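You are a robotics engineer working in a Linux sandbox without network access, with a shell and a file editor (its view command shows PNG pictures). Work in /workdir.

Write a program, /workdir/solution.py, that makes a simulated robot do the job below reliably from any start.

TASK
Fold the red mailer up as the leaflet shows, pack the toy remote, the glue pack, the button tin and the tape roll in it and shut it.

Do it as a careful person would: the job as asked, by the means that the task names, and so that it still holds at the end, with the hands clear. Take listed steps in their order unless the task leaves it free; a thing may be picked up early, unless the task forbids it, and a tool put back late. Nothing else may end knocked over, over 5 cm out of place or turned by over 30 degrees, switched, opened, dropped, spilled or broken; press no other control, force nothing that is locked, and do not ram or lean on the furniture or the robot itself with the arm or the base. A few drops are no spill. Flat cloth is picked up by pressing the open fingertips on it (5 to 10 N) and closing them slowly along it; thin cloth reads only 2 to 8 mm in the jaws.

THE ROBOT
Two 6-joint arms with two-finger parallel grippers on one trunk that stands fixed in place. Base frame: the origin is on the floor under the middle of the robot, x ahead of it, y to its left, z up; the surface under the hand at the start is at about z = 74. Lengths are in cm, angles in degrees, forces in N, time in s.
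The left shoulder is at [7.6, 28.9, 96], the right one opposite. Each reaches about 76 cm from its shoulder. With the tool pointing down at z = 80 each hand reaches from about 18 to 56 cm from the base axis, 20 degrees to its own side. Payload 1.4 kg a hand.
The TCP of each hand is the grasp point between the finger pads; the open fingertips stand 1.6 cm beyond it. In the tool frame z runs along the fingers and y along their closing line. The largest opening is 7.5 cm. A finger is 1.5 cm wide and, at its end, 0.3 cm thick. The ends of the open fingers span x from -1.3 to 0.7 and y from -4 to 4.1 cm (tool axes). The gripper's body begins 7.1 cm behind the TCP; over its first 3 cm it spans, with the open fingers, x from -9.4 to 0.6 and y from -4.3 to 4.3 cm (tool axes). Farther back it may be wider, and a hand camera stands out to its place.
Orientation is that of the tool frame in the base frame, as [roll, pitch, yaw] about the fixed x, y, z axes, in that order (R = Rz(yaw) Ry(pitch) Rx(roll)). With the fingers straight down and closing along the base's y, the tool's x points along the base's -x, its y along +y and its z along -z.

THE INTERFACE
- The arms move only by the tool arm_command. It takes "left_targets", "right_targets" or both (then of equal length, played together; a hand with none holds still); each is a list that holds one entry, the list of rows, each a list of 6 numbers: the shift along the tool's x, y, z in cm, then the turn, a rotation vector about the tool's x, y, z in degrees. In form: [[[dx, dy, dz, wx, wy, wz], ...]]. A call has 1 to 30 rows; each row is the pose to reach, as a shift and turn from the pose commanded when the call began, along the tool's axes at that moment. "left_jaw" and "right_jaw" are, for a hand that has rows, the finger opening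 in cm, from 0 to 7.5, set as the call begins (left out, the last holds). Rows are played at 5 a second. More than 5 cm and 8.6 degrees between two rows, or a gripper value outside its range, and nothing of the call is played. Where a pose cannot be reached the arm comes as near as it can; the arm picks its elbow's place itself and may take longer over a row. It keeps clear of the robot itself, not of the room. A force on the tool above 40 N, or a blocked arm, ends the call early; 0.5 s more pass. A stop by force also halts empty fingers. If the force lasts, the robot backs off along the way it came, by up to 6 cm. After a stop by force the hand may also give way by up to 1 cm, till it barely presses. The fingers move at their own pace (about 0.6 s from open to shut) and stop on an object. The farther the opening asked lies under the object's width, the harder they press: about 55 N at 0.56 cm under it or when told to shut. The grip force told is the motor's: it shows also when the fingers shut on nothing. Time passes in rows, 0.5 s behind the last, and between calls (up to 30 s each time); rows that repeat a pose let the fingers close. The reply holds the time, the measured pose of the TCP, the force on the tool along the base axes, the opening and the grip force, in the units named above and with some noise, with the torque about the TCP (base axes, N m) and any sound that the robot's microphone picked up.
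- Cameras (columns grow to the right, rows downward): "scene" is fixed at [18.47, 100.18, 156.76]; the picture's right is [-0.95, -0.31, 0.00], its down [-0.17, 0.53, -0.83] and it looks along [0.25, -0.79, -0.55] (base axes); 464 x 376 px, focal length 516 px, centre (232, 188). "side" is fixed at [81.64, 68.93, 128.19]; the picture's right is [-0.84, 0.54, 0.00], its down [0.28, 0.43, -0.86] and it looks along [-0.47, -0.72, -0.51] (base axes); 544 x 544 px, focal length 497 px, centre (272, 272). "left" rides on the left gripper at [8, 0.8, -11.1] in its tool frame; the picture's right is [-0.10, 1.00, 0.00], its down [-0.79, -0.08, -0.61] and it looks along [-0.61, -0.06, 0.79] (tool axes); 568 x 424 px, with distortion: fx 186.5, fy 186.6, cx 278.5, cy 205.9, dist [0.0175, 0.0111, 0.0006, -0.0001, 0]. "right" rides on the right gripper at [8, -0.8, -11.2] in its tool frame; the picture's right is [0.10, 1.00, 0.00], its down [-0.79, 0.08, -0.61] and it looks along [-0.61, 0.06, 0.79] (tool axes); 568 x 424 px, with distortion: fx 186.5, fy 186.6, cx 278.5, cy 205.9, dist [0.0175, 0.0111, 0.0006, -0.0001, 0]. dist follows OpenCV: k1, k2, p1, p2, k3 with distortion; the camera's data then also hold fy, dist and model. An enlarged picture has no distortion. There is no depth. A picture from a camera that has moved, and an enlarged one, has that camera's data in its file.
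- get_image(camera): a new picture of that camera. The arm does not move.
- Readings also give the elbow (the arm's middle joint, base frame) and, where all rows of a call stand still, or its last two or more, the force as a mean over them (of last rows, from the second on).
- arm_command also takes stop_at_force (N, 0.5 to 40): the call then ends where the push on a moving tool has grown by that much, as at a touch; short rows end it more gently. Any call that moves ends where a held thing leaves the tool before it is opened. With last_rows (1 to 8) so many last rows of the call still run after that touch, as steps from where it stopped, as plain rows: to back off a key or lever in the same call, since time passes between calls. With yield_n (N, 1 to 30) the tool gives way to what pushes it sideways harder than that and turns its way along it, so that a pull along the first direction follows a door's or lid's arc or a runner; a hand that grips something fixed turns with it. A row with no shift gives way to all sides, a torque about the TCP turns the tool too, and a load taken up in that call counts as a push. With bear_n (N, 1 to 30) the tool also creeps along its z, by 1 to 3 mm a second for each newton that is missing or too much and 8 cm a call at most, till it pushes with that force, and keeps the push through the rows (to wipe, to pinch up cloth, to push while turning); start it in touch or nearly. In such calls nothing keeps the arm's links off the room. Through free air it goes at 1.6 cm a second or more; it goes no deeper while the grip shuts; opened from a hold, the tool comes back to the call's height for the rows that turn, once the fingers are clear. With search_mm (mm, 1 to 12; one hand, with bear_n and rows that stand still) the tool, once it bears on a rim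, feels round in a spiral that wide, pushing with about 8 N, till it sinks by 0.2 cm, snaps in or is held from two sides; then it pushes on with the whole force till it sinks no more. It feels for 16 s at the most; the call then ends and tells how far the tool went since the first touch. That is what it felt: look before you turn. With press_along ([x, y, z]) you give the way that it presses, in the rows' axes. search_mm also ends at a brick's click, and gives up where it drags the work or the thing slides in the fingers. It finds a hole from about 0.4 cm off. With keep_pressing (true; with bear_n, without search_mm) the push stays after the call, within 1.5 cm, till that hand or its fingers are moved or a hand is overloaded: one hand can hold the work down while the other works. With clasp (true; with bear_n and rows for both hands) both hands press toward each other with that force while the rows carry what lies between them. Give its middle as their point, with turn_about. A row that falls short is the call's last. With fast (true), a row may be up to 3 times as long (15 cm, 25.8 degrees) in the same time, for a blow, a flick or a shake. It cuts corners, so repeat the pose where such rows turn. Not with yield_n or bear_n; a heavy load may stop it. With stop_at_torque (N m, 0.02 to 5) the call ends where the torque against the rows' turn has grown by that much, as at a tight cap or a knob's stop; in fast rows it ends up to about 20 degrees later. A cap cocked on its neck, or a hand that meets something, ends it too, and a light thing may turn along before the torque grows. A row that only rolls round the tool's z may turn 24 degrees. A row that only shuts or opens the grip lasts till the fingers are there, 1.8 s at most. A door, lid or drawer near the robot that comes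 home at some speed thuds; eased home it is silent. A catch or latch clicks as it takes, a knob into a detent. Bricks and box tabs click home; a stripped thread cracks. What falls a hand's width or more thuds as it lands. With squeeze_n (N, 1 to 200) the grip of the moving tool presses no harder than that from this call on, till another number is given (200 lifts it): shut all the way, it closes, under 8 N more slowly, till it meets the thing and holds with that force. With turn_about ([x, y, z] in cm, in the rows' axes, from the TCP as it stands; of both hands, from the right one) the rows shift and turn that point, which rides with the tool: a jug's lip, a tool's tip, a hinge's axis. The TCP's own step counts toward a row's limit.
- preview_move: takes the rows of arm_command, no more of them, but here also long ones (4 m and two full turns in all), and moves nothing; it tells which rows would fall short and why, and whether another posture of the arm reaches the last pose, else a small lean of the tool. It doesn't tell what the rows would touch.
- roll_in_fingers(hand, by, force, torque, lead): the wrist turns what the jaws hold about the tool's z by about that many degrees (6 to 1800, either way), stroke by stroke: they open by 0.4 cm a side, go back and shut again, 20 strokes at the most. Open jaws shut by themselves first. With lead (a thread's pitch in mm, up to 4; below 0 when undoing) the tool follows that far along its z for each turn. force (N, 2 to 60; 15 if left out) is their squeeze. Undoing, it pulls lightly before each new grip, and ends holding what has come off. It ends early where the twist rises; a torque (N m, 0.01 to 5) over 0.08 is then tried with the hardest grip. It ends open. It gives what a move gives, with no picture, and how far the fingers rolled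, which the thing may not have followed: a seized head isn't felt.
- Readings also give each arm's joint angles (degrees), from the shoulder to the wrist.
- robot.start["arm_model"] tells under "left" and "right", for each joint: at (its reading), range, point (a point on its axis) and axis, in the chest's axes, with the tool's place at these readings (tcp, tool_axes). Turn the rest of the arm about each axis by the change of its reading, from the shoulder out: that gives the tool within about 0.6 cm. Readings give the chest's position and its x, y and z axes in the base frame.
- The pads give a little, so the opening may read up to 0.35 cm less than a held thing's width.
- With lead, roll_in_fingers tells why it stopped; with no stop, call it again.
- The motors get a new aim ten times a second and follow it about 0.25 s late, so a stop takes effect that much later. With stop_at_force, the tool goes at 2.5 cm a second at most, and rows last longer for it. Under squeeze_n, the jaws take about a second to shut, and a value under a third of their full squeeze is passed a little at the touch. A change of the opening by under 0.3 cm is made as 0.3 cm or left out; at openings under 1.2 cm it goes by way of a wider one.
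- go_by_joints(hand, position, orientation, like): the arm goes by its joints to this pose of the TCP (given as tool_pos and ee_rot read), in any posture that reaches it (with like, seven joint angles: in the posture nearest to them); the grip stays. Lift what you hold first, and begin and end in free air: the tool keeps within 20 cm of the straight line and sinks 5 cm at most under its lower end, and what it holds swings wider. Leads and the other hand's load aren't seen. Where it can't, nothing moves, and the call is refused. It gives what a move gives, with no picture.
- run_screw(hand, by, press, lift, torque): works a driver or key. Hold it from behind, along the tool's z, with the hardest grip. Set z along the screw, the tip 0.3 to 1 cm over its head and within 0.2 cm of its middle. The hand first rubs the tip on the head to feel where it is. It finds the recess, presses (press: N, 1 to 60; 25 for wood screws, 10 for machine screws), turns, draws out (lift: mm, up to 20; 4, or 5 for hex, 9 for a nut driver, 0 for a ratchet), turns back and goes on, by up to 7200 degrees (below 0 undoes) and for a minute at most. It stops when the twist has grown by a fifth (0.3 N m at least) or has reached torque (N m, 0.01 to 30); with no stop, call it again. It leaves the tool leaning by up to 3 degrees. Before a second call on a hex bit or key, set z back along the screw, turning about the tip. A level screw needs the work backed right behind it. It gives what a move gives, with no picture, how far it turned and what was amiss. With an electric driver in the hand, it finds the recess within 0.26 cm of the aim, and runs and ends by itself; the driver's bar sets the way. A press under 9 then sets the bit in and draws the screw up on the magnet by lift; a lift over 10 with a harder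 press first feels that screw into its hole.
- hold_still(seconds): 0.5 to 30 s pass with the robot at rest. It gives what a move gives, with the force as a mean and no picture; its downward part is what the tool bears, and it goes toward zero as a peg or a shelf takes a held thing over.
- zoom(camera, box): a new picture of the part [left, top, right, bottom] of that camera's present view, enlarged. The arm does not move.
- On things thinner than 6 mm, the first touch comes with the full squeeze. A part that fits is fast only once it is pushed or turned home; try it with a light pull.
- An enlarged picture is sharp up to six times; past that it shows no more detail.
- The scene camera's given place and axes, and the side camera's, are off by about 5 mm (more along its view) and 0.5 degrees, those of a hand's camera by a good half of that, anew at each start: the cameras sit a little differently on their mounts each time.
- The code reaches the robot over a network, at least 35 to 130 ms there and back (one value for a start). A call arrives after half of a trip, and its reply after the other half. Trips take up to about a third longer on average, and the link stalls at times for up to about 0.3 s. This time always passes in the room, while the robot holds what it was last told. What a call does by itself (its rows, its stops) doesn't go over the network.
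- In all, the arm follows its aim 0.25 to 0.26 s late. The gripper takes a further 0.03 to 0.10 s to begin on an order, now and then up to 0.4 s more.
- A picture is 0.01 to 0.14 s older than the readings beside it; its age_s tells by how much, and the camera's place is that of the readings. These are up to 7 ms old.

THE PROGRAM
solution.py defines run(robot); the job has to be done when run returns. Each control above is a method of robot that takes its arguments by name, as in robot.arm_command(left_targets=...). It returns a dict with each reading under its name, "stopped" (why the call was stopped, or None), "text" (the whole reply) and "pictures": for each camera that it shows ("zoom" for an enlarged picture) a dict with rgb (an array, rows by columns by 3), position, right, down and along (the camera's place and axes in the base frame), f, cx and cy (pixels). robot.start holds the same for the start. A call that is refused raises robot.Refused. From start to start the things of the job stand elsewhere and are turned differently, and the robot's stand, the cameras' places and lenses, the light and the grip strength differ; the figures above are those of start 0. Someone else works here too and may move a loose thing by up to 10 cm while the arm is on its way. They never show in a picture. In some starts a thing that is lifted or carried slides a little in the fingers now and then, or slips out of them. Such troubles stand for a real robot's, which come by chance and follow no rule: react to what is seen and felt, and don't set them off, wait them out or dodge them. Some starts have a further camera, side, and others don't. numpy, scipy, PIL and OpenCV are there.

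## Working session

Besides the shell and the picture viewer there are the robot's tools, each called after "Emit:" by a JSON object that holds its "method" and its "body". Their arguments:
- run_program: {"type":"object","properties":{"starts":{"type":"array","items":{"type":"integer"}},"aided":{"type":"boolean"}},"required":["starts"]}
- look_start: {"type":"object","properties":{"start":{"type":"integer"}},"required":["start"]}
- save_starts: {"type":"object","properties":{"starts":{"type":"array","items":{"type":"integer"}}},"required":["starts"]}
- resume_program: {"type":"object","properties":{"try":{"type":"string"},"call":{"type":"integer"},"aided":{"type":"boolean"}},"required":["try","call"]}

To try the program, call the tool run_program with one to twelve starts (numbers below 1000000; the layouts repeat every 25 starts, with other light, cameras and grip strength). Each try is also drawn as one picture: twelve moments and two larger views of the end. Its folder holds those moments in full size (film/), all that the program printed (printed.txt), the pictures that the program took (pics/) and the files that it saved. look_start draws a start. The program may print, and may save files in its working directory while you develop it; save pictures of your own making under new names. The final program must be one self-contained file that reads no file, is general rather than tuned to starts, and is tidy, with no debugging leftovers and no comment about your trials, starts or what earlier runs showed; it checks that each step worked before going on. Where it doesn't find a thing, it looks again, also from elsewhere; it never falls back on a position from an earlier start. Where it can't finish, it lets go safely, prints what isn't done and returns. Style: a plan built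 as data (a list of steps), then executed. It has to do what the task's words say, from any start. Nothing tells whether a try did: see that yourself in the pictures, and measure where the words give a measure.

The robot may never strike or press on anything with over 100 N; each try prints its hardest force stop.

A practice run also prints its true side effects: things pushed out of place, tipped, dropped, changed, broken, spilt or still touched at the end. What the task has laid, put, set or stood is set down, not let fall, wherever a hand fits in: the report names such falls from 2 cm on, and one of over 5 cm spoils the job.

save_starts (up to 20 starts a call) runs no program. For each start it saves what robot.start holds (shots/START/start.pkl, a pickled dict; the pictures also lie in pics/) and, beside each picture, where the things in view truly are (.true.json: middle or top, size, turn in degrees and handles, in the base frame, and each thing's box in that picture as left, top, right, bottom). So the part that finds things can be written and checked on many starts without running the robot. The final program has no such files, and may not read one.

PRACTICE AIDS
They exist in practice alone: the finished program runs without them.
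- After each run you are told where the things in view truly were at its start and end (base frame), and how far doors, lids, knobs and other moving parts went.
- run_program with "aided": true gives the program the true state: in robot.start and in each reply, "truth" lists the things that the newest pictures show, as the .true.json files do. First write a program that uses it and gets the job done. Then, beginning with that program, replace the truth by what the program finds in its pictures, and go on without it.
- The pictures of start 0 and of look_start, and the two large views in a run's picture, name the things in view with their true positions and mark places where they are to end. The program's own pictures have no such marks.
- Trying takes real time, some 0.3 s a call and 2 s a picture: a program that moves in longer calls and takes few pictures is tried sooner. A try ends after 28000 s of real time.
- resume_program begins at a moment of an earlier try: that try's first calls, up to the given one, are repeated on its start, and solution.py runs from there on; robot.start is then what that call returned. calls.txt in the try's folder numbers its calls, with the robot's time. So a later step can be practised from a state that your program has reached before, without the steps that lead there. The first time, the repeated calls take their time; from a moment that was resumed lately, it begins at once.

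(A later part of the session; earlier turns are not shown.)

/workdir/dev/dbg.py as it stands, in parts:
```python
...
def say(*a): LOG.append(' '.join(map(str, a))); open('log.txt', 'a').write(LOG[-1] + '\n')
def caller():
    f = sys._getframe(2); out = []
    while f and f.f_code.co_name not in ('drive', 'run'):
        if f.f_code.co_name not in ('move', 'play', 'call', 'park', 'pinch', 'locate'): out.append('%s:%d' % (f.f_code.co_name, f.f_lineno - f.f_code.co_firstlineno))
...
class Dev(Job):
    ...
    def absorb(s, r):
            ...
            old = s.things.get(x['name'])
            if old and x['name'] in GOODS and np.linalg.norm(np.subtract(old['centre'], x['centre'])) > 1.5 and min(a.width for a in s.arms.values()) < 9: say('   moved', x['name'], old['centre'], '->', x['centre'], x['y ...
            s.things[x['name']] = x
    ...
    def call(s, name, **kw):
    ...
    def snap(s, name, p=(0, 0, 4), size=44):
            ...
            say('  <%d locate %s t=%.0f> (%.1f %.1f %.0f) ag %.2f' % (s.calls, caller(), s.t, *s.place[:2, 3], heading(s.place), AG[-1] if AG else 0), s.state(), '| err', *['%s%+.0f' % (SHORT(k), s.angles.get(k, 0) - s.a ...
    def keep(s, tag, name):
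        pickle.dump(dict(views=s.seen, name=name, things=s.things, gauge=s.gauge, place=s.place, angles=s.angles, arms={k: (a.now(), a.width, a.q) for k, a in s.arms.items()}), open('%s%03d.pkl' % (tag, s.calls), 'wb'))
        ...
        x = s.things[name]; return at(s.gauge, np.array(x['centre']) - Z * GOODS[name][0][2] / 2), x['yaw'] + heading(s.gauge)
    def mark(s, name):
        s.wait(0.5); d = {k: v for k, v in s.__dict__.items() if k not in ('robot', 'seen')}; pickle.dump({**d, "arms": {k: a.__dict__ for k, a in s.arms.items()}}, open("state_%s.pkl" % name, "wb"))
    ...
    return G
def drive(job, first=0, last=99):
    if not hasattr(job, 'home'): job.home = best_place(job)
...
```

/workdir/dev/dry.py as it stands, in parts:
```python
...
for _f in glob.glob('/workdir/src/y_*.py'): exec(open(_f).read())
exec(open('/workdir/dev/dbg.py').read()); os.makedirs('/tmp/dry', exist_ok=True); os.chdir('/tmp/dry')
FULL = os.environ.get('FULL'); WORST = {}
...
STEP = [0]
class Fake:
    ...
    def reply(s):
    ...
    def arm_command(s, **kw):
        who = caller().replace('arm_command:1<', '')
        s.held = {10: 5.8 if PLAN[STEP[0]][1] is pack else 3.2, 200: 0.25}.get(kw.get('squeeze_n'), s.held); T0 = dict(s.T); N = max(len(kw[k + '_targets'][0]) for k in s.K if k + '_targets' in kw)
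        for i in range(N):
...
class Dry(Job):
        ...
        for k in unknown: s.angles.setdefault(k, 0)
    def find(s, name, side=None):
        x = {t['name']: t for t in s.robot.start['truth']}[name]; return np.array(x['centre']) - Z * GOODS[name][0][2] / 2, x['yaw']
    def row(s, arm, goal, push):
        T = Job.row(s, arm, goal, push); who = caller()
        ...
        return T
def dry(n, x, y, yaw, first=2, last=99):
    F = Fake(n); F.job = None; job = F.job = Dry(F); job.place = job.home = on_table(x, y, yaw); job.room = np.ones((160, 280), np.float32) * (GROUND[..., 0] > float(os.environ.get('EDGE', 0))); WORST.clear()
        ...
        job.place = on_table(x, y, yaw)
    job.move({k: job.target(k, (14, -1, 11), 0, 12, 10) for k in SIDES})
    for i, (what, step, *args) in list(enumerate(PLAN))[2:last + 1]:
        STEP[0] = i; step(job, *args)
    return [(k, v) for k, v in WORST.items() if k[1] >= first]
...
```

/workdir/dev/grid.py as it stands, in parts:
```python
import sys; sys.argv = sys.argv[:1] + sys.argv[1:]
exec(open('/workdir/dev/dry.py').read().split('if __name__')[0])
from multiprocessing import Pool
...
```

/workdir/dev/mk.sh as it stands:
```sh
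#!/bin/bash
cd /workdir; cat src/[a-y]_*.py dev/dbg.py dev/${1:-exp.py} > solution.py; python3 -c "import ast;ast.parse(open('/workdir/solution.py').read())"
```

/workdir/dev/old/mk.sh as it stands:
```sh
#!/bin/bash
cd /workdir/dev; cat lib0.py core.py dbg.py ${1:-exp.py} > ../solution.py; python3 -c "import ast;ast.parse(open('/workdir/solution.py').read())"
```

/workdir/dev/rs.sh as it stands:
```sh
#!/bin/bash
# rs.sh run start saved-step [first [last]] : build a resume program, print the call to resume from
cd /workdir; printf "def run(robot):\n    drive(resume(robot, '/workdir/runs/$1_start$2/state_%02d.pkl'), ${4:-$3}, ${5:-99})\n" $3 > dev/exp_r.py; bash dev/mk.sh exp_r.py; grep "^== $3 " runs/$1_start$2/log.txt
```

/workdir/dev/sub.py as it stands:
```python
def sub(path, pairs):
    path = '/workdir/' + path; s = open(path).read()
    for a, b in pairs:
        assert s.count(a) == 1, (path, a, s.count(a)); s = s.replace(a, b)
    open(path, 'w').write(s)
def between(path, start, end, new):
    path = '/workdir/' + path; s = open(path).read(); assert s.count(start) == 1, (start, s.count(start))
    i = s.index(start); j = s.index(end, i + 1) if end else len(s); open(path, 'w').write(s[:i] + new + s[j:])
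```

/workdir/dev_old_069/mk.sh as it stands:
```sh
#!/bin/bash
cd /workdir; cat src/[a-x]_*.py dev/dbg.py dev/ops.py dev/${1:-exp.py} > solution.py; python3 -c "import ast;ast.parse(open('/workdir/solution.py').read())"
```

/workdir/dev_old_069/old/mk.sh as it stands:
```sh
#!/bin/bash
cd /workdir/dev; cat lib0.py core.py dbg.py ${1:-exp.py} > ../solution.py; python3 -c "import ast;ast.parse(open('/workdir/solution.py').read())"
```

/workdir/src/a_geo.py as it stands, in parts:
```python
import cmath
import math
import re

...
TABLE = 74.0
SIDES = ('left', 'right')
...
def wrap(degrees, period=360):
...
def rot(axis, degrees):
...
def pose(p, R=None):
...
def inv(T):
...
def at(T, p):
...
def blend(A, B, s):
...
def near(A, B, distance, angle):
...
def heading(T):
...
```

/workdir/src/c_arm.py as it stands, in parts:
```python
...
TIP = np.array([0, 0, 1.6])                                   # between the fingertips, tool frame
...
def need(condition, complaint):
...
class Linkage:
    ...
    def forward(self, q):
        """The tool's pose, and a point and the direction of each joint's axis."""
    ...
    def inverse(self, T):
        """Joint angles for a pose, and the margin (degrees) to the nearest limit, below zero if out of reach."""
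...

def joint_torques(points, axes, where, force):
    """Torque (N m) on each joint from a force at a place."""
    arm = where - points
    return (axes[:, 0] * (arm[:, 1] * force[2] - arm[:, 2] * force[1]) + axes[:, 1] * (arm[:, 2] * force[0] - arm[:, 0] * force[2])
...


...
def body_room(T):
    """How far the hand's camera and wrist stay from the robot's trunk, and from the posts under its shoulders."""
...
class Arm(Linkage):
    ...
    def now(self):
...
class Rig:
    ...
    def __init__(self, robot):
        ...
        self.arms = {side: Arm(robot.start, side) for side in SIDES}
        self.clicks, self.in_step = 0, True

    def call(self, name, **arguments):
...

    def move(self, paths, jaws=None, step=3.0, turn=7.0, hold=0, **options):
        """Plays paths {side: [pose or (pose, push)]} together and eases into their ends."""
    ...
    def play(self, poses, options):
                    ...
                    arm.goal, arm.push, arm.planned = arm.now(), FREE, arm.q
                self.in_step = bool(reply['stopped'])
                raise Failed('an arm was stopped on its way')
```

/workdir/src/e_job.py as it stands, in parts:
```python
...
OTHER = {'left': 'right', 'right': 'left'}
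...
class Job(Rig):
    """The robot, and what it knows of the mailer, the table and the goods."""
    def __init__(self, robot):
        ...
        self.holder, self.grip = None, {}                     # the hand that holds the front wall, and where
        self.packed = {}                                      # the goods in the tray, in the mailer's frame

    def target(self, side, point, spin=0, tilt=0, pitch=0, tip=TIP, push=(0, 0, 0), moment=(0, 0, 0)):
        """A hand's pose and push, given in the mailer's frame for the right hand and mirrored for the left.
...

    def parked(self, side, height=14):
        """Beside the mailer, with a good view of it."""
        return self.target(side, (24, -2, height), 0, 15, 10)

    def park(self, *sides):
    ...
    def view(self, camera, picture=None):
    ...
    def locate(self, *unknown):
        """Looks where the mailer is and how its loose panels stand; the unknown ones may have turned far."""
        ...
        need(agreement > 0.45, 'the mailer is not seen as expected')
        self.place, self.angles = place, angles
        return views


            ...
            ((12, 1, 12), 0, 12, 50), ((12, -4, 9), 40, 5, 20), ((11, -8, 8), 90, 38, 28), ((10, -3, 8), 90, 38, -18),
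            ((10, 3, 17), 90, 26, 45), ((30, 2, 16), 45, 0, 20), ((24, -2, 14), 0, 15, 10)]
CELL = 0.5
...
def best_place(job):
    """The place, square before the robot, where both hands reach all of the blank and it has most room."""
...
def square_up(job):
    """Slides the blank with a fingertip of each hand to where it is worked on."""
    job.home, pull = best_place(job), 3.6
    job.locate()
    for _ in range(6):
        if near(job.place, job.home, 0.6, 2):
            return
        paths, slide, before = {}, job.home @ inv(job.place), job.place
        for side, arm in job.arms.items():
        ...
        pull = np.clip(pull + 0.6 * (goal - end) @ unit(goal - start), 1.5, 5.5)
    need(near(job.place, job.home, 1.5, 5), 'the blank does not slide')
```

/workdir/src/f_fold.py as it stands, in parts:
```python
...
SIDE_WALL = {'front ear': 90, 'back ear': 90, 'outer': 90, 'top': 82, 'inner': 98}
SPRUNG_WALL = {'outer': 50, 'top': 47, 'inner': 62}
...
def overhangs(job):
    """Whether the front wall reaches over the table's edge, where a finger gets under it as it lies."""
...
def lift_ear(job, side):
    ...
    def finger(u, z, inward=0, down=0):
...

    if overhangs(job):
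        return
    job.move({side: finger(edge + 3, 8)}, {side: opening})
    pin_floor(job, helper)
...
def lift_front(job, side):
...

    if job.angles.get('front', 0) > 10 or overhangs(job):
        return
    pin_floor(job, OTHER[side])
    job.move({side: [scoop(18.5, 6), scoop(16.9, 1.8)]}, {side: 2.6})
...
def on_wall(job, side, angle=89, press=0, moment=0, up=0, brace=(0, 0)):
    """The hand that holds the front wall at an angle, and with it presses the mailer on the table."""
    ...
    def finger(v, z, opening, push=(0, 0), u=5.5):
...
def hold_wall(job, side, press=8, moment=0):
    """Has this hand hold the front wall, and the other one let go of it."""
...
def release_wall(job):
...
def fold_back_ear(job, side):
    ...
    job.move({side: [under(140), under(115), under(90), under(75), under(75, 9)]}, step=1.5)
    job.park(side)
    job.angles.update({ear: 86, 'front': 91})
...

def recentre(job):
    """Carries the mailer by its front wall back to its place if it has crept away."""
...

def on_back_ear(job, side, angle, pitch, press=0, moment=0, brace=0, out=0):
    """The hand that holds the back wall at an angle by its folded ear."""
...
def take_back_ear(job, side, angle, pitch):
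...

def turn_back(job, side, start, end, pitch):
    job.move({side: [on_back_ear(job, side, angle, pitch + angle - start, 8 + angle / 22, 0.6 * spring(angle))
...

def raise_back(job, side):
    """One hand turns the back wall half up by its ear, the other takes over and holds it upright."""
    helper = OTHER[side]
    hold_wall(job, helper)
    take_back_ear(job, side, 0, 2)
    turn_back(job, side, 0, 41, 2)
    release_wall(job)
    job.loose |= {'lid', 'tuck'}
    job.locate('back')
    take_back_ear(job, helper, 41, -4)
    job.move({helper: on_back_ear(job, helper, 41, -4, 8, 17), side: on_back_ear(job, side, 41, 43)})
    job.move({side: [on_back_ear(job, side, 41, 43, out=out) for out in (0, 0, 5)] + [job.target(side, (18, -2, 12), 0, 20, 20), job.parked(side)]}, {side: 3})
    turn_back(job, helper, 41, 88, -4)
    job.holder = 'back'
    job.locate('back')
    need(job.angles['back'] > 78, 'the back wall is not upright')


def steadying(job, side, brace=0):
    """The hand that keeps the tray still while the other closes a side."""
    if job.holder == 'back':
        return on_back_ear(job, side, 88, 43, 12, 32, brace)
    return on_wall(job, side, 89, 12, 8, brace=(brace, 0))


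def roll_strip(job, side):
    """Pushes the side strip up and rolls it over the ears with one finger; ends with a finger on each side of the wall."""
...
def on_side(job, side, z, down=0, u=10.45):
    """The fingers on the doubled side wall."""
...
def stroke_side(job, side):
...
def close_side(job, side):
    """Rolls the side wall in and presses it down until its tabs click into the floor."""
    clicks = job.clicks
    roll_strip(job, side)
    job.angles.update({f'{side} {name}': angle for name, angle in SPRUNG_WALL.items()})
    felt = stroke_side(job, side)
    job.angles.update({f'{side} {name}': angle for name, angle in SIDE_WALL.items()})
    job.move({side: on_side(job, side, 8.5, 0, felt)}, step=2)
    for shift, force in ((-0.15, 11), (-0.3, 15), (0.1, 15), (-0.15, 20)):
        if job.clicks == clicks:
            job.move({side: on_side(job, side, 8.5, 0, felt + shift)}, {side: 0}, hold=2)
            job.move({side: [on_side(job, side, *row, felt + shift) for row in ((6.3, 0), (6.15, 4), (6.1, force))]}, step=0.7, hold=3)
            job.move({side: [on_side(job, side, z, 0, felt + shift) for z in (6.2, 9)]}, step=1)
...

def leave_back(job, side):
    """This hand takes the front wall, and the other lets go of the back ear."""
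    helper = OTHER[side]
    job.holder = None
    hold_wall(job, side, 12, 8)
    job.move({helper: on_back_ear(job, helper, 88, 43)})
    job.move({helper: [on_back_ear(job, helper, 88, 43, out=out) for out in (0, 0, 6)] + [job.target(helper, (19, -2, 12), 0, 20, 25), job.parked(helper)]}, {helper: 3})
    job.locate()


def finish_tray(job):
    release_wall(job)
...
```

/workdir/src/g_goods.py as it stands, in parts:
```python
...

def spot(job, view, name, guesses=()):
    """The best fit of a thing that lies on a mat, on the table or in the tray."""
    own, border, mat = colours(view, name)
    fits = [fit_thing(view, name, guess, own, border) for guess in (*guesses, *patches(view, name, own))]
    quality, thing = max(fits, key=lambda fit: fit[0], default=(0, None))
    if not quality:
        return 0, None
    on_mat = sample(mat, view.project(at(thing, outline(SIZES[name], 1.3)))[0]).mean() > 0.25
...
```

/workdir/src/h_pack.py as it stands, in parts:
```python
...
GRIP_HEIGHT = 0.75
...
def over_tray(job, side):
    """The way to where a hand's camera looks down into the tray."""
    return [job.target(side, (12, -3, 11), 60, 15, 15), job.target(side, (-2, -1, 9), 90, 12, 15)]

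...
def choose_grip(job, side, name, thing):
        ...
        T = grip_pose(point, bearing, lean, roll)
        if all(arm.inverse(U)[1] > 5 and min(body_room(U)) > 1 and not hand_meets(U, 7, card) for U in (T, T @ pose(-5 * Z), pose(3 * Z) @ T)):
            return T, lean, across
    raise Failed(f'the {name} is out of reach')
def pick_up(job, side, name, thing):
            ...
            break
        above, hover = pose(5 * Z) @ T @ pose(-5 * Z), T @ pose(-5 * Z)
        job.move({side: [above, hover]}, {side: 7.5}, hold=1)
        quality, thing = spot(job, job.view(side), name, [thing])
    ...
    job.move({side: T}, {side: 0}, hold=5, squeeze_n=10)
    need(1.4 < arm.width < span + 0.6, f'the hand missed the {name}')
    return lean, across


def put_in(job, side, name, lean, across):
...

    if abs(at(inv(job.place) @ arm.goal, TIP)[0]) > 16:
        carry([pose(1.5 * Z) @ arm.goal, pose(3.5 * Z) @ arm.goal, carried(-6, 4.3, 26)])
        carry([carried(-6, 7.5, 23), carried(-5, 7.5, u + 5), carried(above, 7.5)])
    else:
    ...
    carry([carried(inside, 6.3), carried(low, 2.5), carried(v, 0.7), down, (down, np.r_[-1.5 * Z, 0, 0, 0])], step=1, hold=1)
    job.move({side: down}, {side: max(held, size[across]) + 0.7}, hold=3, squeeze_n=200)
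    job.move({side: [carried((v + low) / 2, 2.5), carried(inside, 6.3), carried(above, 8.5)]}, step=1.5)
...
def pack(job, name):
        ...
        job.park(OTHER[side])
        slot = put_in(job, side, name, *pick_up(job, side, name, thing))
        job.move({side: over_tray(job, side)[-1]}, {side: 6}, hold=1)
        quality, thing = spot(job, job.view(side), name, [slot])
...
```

```bash
cd /workdir && cat > src/y_plan.py <<'EOF'

# ---------------------------------------------------------------- when a step fails

def let_go(job):
    """Sets down what is carried, opens the hands and draws them back."""
    for side, arm in job.arms.items():
        with contextlib.suppress(Failed, job.robot.Refused):
            if job.carrier == side and arm.width > 1.4:
                job.move({side: pose((TABLE + MAT + GRIP_HEIGHT - at(arm.goal, TIP)[2]) * Z) @ arm.goal}, step=1, stop_at_force=12)
        with contextlib.suppress(Failed, job.robot.Refused):
            job.move({side: arm.now()}, {side: min(7.5, arm.width + 2.5)}, hold=3, squeeze_n=200)
        with contextlib.suppress(Failed, job.robot.Refused):
            height = at(arm.goal, TIP)[2] - TABLE
            if height < 12 or abs(at(inv(job.place) @ arm.goal, TIP)[0]) < 16:
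                back = arm.goal @ pose(-4 * Z)
                job.move({side: [back, pose(np.clip(12 - height, 0, 8) * Z) @ back]}, step=1.5)
    job.holder = job.carrier = None
    for side, arm in job.arms.items():
        with contextlib.suppress(Failed, job.robot.Refused):
            job.rejoin(side)
            job.move({side: job.target(side, (24, -2, 14), 0, 15, 10, frame=job.home)})


def recover(job):
    """Lets go, looks how the mailer now lies and stands, and brings it back to its place if it has been moved."""
    let_go(job)
    if job.room is None:
        return
    job.settled = False
    job.locate(*sorted(job.loose))
    if not near(job.place, job.home, 2.5, 6) and job.angles.get('lid', 0) < 20:
        if job.angles.get('front', 0) < 55:
            square_up(job)
        else:
            recentre(job, 'right' if job.place[1, 3] < job.home[1, 3] else 'left')
            let_go(job)
    job.settled = True


# ---------------------------------------------------------------- the plan

TRIES = 4
# what is to be done, how many steps to go back by if it fails, the action and its arguments
PLAN = [
    ('find the blank and calibrate the hands on it', 0, survey),
    ('square the blank up', 0, square_up),
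    ('lift the right front ear', 0, lift_ear, 'right'),
    ('lift the front wall', 1, lift_front, 'right'),
    ('stand the front wall up', 2, stand_front, 'right'),
    ('fold the left front ear in', 0, fold_front_ear, 'left'),
    ('fold the left back ear in', 0, fold_back_ear, 'left'),
    ('loosen the left side', 0, loosen_strip, 'left'),
    ('put the blank straight', 0, recentre, 'right'),
    ('fold the right front ear in', 0, fold_front_ear, 'right'),
    ('fold the right back ear in', 0, fold_back_ear, 'right'),
    ('loosen the right side', 0, loosen_strip, 'right'),
    ('put the blank straight again', 0, recentre, 'left'),
    ('raise the back wall', 0, raise_back, 'right'),
    ('roll the right side wall in', 1, close_side, 'right'),
    ('let go of the back wall', 0, leave_back, 'right'),
    ('roll the left side wall in', 0, close_side, 'left'),
    ('let go of the tray', 0, finish_tray),
    ('pack the toy remote', 0, pack, 'toy remote'),
    ('pack the glue pack', 0, pack, 'glue pack'),
    ('pack the button tin', 0, pack, 'button tin'),
    ('pack the tape roll', 0, pack, 'tape roll'),
    ('fold the left wing in', 0, fold_wing, 'left'),
    ('fold the right wing in', 0, fold_wing, 'right'),
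    ('crease the tuck flap', 0, crease_tuck, 'right'),
    ('shut the lid', 0, shut_lid, 'right'),
]


def execute(job, number=0):
    """Works through the plan; after a failure it lets go, looks again and retries. Returns the steps that are not done."""
    failures, shaken = [0] * len(PLAN), False
    while number < len(PLAN):
        what, back, action, *arguments = PLAN[number]
        try:
            if shaken:
                recover(job)
            action(job, *arguments)
            number, shaken = number + 1, False
        except (Failed, job.robot.Refused, np.linalg.LinAlgError, ValueError, cv2.error) as trouble:
            print(f'Trying to {what}: {trouble}.')
            failures[number] += 1
            if failures[number] == TRIES:
                let_go(job)
                break
            number, shaken = number - back, True
    return [step[0] for step in PLAN[number:]]
EOF
cat > src/z_run.py <<'EOF'


def run(robot):
    left_to_do = execute(Job(robot))
    print('Not done: ' + '; '.join(left_to_do) + '.' if left_to_do else 'The mailer is folded, packed and shut.')
EOF
cat > /tmp/e.py <<'EOF'
exec(open('/workdir/dev/sub.py').read())
sub('src/a_geo.py', [("import cmath\n", "import cmath\nimport contextlib\n")])
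sub('src/y_plan.py', [("job.move({side: job.target(side, (24, -2, 14), 0, 15, 10, frame=job.home)})", "job.park(side)")])
sub('src/c_arm.py', [("        self.clicks, self.in_step = 0, True\n", "        self.clicks, self.astray = 0, set()                   # clicks heard, and the arms that fell short of a row\n"),
 ("                self.in_step = bool(reply['stopped'])\n", "                self.astray = set() if reply['stopped'] else self.astray | set(rows)\n"),
 ("    def move(self, paths,", '''    def rejoin(self, side):
        """After a row that fell short, sends the arm to where it is, so that its commanded pose is known again."""
        arm = self.arms[side]
        if side in self.astray:
            T = arm.read
            self.call('go_by_joints', hand=side, position=T[:3, 3].tolist(), like=np.insert(arm.q, 2, 0).tolist(),
                      orientation=Rotation.from_matrix(T[:3, :3]).as_euler('xyz', degrees=True).tolist())
            arm.told, arm.goal = T, arm.now()
            self.astray.remove(side)

    def move(self, paths,''')])
sub('src/e_job.py', [("        self.packed = {}                                      # the goods in the tray, in the mailer's frame\n",
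  "        self.packed, self.carrier = {}, None                  # the goods in the tray, and the hand that carries one\n        self.settled = False                                  # whether the mailer has been brought to its place\n"),
 ("        self.place, self.angles = place, angles\n        return views\n", "        self.place, self.angles = place, angles\n        need(not self.settled or near(place, self.home, 4.5, 12), 'the mailer has been moved')\n"),
 ("    job.home, pull = best_place(job), 3.6\n    job.locate()\n    for _ in range(6):\n        if near(job.place, job.home, 0.6, 2):\n            return\n",
  "    job.home, job.settled, pull = best_place(job), False, 3.6\n    job.locate()\n    for _ in range(6):\n        if near(job.place, job.home, 0.6, 2):\n            break\n"),
 ("    need(near(job.place, job.home, 1.5, 5), 'the blank does not slide')\n", "    need(near(job.place, job.home, 1.5, 5), 'the blank does not slide')\n    job.settled = True\n"),
 ("    def parked(self, side, height=14):", "    def parked(self, side):"), ("(24, -2, height), 0, 15, 10)", "(24, -2, 14), 0, 15, 10)")])
sub('src/h_pack.py', [("    need(1.4 < arm.width < span + 0.6, f'the hand missed the {name}')\n", "    need(1.4 < arm.width < span + 0.6, f'the hand missed the {name}')\n    job.carrier = side\n"),
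 ("    job.move({side: down}, {side: max(held", "    job.carrier = None\n    job.move({side: down}, {side: max(held")])
between('src/f_fold.py', 'def recentre(job):', 'def on_back_ear(', '''def recentre(job, side):
    """Carries the mailer by its front wall back to its place if it has crept away."""
    hold_wall(job, side)
    job.locate()
    for slack in (1, 2, 2):
        if not near(job.place, job.home, 0.7 * slack, 2 * slack):
            lifted = on_wall(job, side, 86, up=1.5)
            job.place = blend(job.place, job.home, 1.15)
            job.move({side: [lifted, on_wall(job, side, 86, up=1.5), on_wall(job, side, 86), on_wall(job, side, 89, 8)]}, step=0.6, turn=2)
            job.locate()


''')
between('src/f_fold.py', 'def raise_back(job, side):', 'def steadying(', '''def raise_back(job, side):
    """One hand turns the back wall half up by its ear, the other takes over and holds it upright."""
    helper, angle = OTHER[side], job.angles.get('back', 0)
    if angle > 78:
        return
    if angle < 35:
        hold_wall(job, helper)
        take_back_ear(job, side, angle, angle + 2)
        turn_back(job, side, angle, 41, angle + 2)
        release_wall(job)
        job.loose |= {'lid', 'tuck'}
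        job.locate('back')
        take_back_ear(job, helper, 41, -4)
        job.move({helper: on_back_ear(job, helper, 41, -4, 8, 17), side: on_back_ear(job, side, 41, 43)})
        leave_back_ear(job, side, 41)
    else:
        take_back_ear(job, helper, angle, angle - 45)
    turn_back(job, helper, job.angles['back'] if angle >= 35 else 41, 88, angle - 45 if angle >= 35 else -4)
    job.holder = 'back'
    job.locate('back')
    need(job.angles['back'] > 78, 'the back wall is not upright')


''')
sub('src/f_fold.py', [("        leave_back_ear(job, side, 41)\n    else:", "        leave_back_ear(job, side, 41)\n        angle = 41\n    else:"),
 ("    turn_back(job, helper, job.angles['back'] if angle >= 35 else 41, 88, angle - 45 if angle >= 35 else -4)\n", "    turn_back(job, helper, angle, 88, angle - 45)\n"),
 ("def turn_back(job,", '''def leave_back_ear(job, side, angle):
    path = [on_back_ear(job, side, angle, 43, out=out) for out in (0, 0, 5.5)]
    job.move({side: path + [job.target(side, (18.5, -2, 12), 0, 20, 22), job.parked(side)]}, {side: 3})


def turn_back(job,'''),
 ("    if overhangs(job):\n        return\n    job.move({side: finger(edge + 3, 8)}", "    if job.angles.get('front', 0) > 10 or overhangs(job):\n        return\n    job.move({side: finger(edge + 3, 8)}"),
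 ("    clicks = job.clicks\n    roll_strip(job, side)\n    job.angles.update({f'{side} {name}': angle for name, angle in SPRUNG_WALL.items()})\n    felt = stroke_side(job, side)\n",
  "    clicks = job.clicks\n    if job.holder != 'back':\n        hold_wall(job, OTHER[side], 12, 8)\n    if job.angles.get(side + ' outer', 0) < 80:\n        roll_strip(job, side)\n    else:\n        job.move({side: [on_side(job, side, 10, 0, 15), on_side(job, side, 8.5), on_side(job, side, 2.6)]}, {side: 3}, step=1.5)\n    job.angles.update({f'{side} {name}': angle for name, angle in SPRUNG_WALL.items()})\n    felt = stroke_side(job, side)\n"),
])
between('src/f_fold.py', 'def leave_back(job, side):', 'def finish_tray(', '''def leave_back(job, side):
    """This hand takes the front wall, and the other lets go of the back ear."""
    if job.holder == 'back':
        job.holder = None
        hold_wall(job, side, 12, 8)
        job.move({OTHER[side]: on_back_ear(job, OTHER[side], 88, 43)})
        leave_back_ear(job, OTHER[side], 88)
    job.locate()


''')
s = open('dev/dbg.py').read()
a = s.index("    def keep(s, tag, name):"); b = s.index("    def mark(s, name):")
s = s[:a] + s[b:]
s = s.replace("x['name'] in GOODS", "x['name'] in SIZES")
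a = s.index("def drive(job")
s = s[:a] + '''_spot = spot; _fit_thing = fit_thing; _recover = recover; NF = [0]
def thing_error(job, name, T):
    t = job.things.get(name)
    if T is None or not t: return ''
    true = job.gauge @ pose(np.array(t['centre']) - Z * SIZES[name][2] / 2, rot(Z, t['yaw']))
    return 'err %s%s' % ((T[:3, 3] - true[:3, 3]).round(1).tolist(), ' %.0f' % wrap(heading(T) - heading(true), 180) if SIZES[name][0] > 5 else '')
def keep(job, view, name, guesses, tag):
    NF[0] += 1; v = [v for v in job.seen if v[2] is view.place][-1:]
    pickle.dump(dict(views=v, name=name, guesses=guesses, things=job.things, gauge=job.gauge, place=job.place), open('%s%03d%s.pkl' % (tag, job.calls, view.camera[0]), 'wb'))
def spot(job, view, name, guesses=()):
    q, T = _spot(job, view, name, guesses); keep(job, view, name, guesses, 'g')
    if q > .25 or len(guesses): say('  spot', job.calls, caller(), view.camera[0], 'q %.2f' % q, '' if T is None else T[:3, 3].round(1).tolist(), thing_error(job, name, T))
    return q, T
def fit_thing(view, name, guess, *a):
    q, T = _fit_thing(view, name, guess, *a)
    if sys._getframe(1).f_code.co_name == 'put_in':
        job = CUR[0]; keep(job, view, name, [guess], 'h'); say('  inhand', job.calls, 'q %.2f' % q, 'shift', (inv(guess) @ T)[:2, 3].round(1).tolist(), 'guess', thing_error(job, name, guess), 'fit', thing_error(job, name, T))
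    return q, T
def recover(job):
    say('== recover call', job.calls); _recover(job); say('== recovered call', job.calls)
class Enough(Exception): pass
def drive(job, first=0, last=99):
    CUR[:] = [job]; job.seen = []
    for k, v in dict(packed={}, carrier=None, settled=first > 1, astray=set()).items(): job.__dict__.setdefault(k, v)
    def wrapped(n, what, step):
        def go(job, *args):
            if job.calls != calls0: job.mark('%02d' % n)
            if n > last: raise Enough()
            say('== %d %s call %d t %.0f' % (n, what, job.calls, job.t))
            try: step(job, *args)
            except Exception as e: say('FAILED', job.calls, repr(e), traceback.format_exc(limit=-2) if not isinstance(e, Failed) else ''); job.snap('failed'); raise
        return go
    calls0 = job.calls; PLAN[:] = [(what, back, wrapped(n, what, step), *args) for n, (what, back, step, *args) in enumerate(PLAN)]
    try: rest = execute(job, first); print('not done: ' + rest[0] if rest else 'all done', 't %.0f' % job.t)
    except Enough: print('done', last)
    except Exception as e: say(traceback.format_exc(limit=-3)); print('CRASH', repr(e))
    say('== end call', job.calls); job.snap('end')
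    pickle.dump(job.lags, open('lags.pkl', 'wb'))
'''
s = s.replace("not in ('drive', 'run')", "not in ('drive', 'run', 'go', 'execute')")
open('dev/dbg.py', 'w').write(s)
s = open('dev/dry.py').read()
a = s.index("    def find(s, name"); b = s.index("    def row(s, arm")
s = s[:a] + "    def view(s, camera): return None\n" + s[b:]
s = s.replace("def dry(n,", '''def spot(job, view, name, guesses=()):
    x = {t['name']: t for t in job.robot.start['truth']}[name]
    if len(guesses) and in_tray(job, guesses[0]): return 1, guesses[0]
    return 1, pose(np.array(x['centre']) - Z * SIZES[name][2] / 2, rot(Z, x['yaw']))
def fit_thing(*a): return 0, None
def colours(*a): return 0, 0
def dry(n,''').replace("for i, (what, step, *args)", "for i, (what, _, step, *args)").replace("{10: 5.8 if PLAN[STEP[0]][1] is pack else 3.2, 200: 0.25}", "{10: 2.6 if PLAN[STEP[0]][2] is pack else 3.2, 200: 0.85, 2: 0.85}")
s = s.replace("job.move({k: job.target(k, (14, -1, 11), 0, 12, 10) for k in SIDES})\n    for i, (what, _, step, *args) in list(enumerate(PLAN))[2:last + 1]:", "job.move({k: job.target(k, (14, -1, 11), 0, 12, 10) for k in SIDES})\n    if first >= 18: job.angles = dict(front=90, back=90, **{f'{s} {k}': v for s in SIDES for k, v in SIDE_WALL.items()}); job.park(*SIDES)\n    for i, (what, _, step, *args) in list(enumerate(PLAN))[18 if first >= 18 else 2:last + 1]:")
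open('dev/dry.py', 'w').write(s)
EOF
python3 /tmp/e.py; time python3 dev/dry.py 0 39 0 -91 0 2>&1 | tail -20; for n in $(seq 0 24); do echo "-- $n"; FULL=1 python3 dev/dry.py $n 39 0 -91 18 21 2>&1 | tail -6 | cut -c1-150; done > /tmp/dry_all.txt; grep -v '^--' /tmp/dry_all.txt | wc -l; head -60 /tmp/dry_all.txt
```

```text
IK 4 stand_front:7<dry:9<<module>:79 2.0 right [ 19.  75.  54.  86.  32. -67.]
66
-- 0
BOX 19 pack:8<dry:9<<module>:79 0.0 right f- tuck tip [-1.  -2.4  9.3]
BOX 21 pack:8<dry:9<<module>:79 0.8 left f+ tuck tip [-2.5 -2.5  9.3]
-- 1
IK 18 pick_up:8<pack:7<dry:9<<module>:79 1.0 left [  1.  65.  27.  87.  90. -46.]
BOX 19 pack:8<dry:9<<module>:79 0.1 right f- tuck tip [-1.  -2.4  9.2]
BOX 21 pack:8<dry:9<<module>:79 0.8 left f+ tuck tip [-2.5 -2.5  9.3]
-- 2
BOX 19 pack:8<dry:9<<module>:79 0.1 right f- tuck tip [-1.  -2.4  9.2]
BOX 21 pack:8<dry:9<<module>:79 0.8 left f+ tuck tip [-2.5 -2.5  9.3]
-- 3
BOX 19 pack:8<dry:9<<module>:79 0.1 right f- tuck tip [-1.  -2.4  9.2]
BOX 21 pack:8<dry:9<<module>:79 0.8 left f+ tuck tip [-2.5 -2.5  9.3]
-- 4
IK 18 pick_up:8<pack:7<dry:9<<module>:79 -1.5 left [-4. 67. 24. 80. 99. 49.]
BOX 19 pack:8<dry:9<<module>:79 0.1 right f- tuck tip [-1.  -2.4  9.2]
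BOX 20 carry:1<put_in:26<pack:7<dry:9<<module>:79 0.8 right body lid tip [ 5.9 -1.7  2.1]
BOX 20 put_in:28<pack:7<dry:9<<module>:79 0.8 right body lid tip [ 5.9 -1.7  1.7]
BOX 20 pack:8<dry:9<<module>:79 0.7 right f- tuck tip [ 2.5 -2.3  9.5]
BOX 21 pack:8<dry:9<<module>:79 0.7 left f+ tuck tip [-2.5 -2.4  9.4]
-- 5
IK 18 pick_up:8<pack:7<dry:9<<module>:79 1.5 left [-11.  65.  28.  74.  89.  -3.]
BOX 19 pack:8<dry:9<<module>:79 0.1 right f- tuck tip [-1.  -2.4  9.2]
BOX 21 pack:8<dry:9<<module>:79 0.8 left f+ tuck tip [-2.5 -2.5  9.3]
-- 6
IK 18 pick_up:8<pack:7<dry:9<<module>:79 1.5 left [-27.  65.  28.  86.  90.  12.]
BOX 19 pack:8<dry:9<<module>:79 0.1 right f- tuck tip [-1.  -2.4  9.2]
BOX 21 pack:8<dry:9<<module>:79 0.8 left f+ tuck tip [-2.5 -2.5  9.3]
-- 7
BOX 19 pack:8<dry:9<<module>:79 0.1 right f- tuck tip [-1.  -2.4  9.2]
BOX 20 pack:8<dry:9<<module>:79 0.7 right f- tuck tip [ 2.5 -2.4  9.5]
BOX 21 carry:1<put_in:26<pack:7<dry:9<<module>:79 0.8 left body lid tip [-5.9 -1.7  2.2]
BOX 21 put_in:28<pack:7<dry:9<<module>:79 0.8 left body lid tip [-5.9 -1.7  1.8]
BOX 21 pack:8<dry:9<<module>:79 0.6 left f+ tuck tip [-2.5 -2.3  9.6]
-- 8
IK 18 pick_up:8<pack:7<dry:9<<module>:79 2.0 left [ -3.  64.  29.  80.  87. -28.]
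BOX 19 pack:8<dry:9<<module>:79 0.1 right f- tuck tip [-1.  -2.4  9.2]
BOX 21 pack:8<dry:9<<module>:79 0.8 left f+ tuck tip [-2.5 -2.5  9.3]
-- 9
BOX 19 pack:8<dry:9<<module>:79 0.1 right f- tuck tip [-1.  -2.4  9.2]
BOX 21 pack:8<dry:9<<module>:79 0.8 left f+ tuck tip [-2.5 -2.5  9.3]
-- 10
BOX 19 pack:8<dry:9<<module>:79 0.1 right f- tuck tip [-1.  -2.4  9.2]
BOX 21 pack:8<dry:9<<module>:79 0.8 left f+ tuck tip [-2.5 -2.5  9.3]
-- 11
BOX 19 pack:8<dry:9<<module>:79 0.1 right f- tuck tip [-1.  -2.4  9.2]
BOX 21 pack:8<dry:9<<module>:79 0.8 left f+ tuck tip [-2.5 -2.5  9.3]
-- 12
BOX 19 pack:8<dry:9<<module>:79 0.1 right f- tuck tip [-1.  -2.4  9.2]
BOX 21 pack:8<dry:9<<module>:79 0.8 left f+ tuck tip [-2.5 -2.5  9.3]
-- 13
IK 18 carry:1<put_in:17<pack:7<dry:9<<module>:79 -61.5 left [ -14.    3.  149.   17.   77. -179.]
BOX 19 pack:8<dry:9<<module>:79 0.1 right f- tuck tip [-1.  -2.4  9.2]
BOX 21 pack:8<dry:9<<module>:79 0.8 left f+ tuck tip [-2.5 -2.5  9.3]
-- 14
BOX 19 pack:8<dry:9<<module>:79 0.1 right f- tuck tip [-1.  -2.4  9.2]
BOX 21 pack:8<dry:9<<module>:79 0.8 left f+ tuck tip [-2.5 -2.5  9.3]
-- 15
BOX 19 pack:8<dry:9<<module>:79 0.1 right f- tuck tip [-1.  -2.4  9.2]
BOX 21 pack:8<dry:9<<module>:79 0.8 left f+ tuck tip [-2.5 -2.5  9.3]
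real	0m5.280s
user	0m5.363s
sys	0m0.048s
```

```bash
cd /workdir && cat > /tmp/e.py <<'EOF'
exec(open('/workdir/dev/sub.py').read())
sub('src/h_pack.py', [("return [job.target(side, (12, -3, 11), 60, 15, 15), job.target(side, (-2, -1, 9), 90, 12, 15)]", "return [job.target(side, (8, -4, 10), 45, 14, 28), job.target(side, (-2, -1, 9), 90, 12, 18)]"),
 ("job.move({side: over_tray(job, side)[-1]}, {side: 6}, hold=1)", "job.move({side: over_tray(job, side)[across:]}, {side: 6}, hold=1)"),
 ("        slot = put_in(job, side, name, *pick_up(job, side, name, thing))\n", "        lean, across = pick_up(job, side, name, thing)\n        slot = put_in(job, side, name, lean, across)\n"),
 ("        if all(arm.inverse(U)[1] > 5 and min(body_room(U)) > 1 and not hand_meets(U, 7, card) for U in (T, T @ pose(-5 * Z), pose(3 * Z) @ T)):\n",
  "        if all(arm.inverse(U)[1] > 4.5 and min(body_room(U)) > 1 and not hand_meets(U, 7, card)\n               for U in (T, pose(3.5 * Z) @ T, T @ pose(-5 * Z), pose(2 * Z) @ T @ pose(-5 * Z))):\n"),
 ("above, hover = pose(5 * Z) @ T @ pose(-5 * Z), T @ pose(-5 * Z)\n        job.move({side: [above, hover]}", "hover = T @ pose(-5 * Z)\n        job.move({side: [pose(2 * Z) @ hover, hover]}"),
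 ("        carry([pose(1.5 * Z) @ arm.goal, pose(3.5 * Z) @ arm.goal, carried(-6, 4.3, 26)])\n", "        lifted, beside = pose(3.5 * Z) @ arm.goal, carried(-6, 4.3, 26)\n        carry([pose(1.5 * Z) @ arm.goal, lifted, arm.halfway(lifted, beside), beside])\n")])
sub('src/c_arm.py', [("\n\ndef joint_torques(", '''
    def halfway(self, A, B):
        """The pose between two others, turned the way round that the joints allow."""
        turned = self.forward((self.inverse(A)[0] + self.inverse(B)[0]) / 2)[0]
        return pose((A + B)[:3, 3] / 2, turned[:3, :3])


def joint_torques(''')])
EOF
python3 /tmp/e.py; for n in $(seq 0 24); do FULL=1 python3 dev/dry.py $n 39 0 -91 18 21 2>&1 | tail -6 | cut -c1-150 | sed "s/^/$n: /; s/<dry.*:79//"; done | grep -v ' 0\.[78] '
```

```text
24: BOX 18 carry:1<put_in:18<pack:8 0.0 left body left wing tip [-23.5  11.1   5.3]
```

```bash
cd /workdir && cat > /tmp/e.py <<'EOF'
exec(open('/workdir/dev/sub.py').read())
sub('src/h_pack.py', [("    if abs(at(inv(job.place) @ arm.goal, TIP)[0]) > 16:\n", "    out = abs(at(inv(job.place) @ arm.goal, TIP)[0])\n    if out > 16:\n"),
 ("        carry([pose(1.5 * Z) @ arm.goal, lifted, arm.halfway(lifted, beside), beside])\n", "        round_the_lid = pose(arm.sign * np.clip(29 - out, 0, 5) * job.place[:3, 0]) @ arm.halfway(lifted, beside)\n        carry([pose(1.5 * Z) @ arm.goal, lifted, round_the_lid, beside])\n")])
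EOF
python3 /tmp/e.py; for n in $(seq 0 24); do FULL=1 python3 dev/dry.py $n 39 0 -91 18 21 2>&1 | tail -6 | cut -c1-150 | sed "s/^/$n: /; s/<dry.*:79//"; done | grep -v ' 0\.[78] '; grep -n "^== 18" runs/082_start{0,3,8}/log.txt; dev/rs.sh 082 3 18 18 25
```

```text
runs/082_start0/log.txt:191:== 18 pack the toy remote call 391 t 486
runs/082_start3/log.txt:184:== 18 pack the toy remote call 376 t 482
runs/082_start8/log.txt:184:== 18 pack the toy remote call 376 t 488
== 18 pack the toy remote call 376 t 482
```

```bash
cd /workdir && rm -rf src_old_069 dev_old_069 && cp -r src src_old_093 && bash dev/mk.sh && python3 -m pyflakes solution.py 2>/dev/null | head
```

```text
(no output)
```

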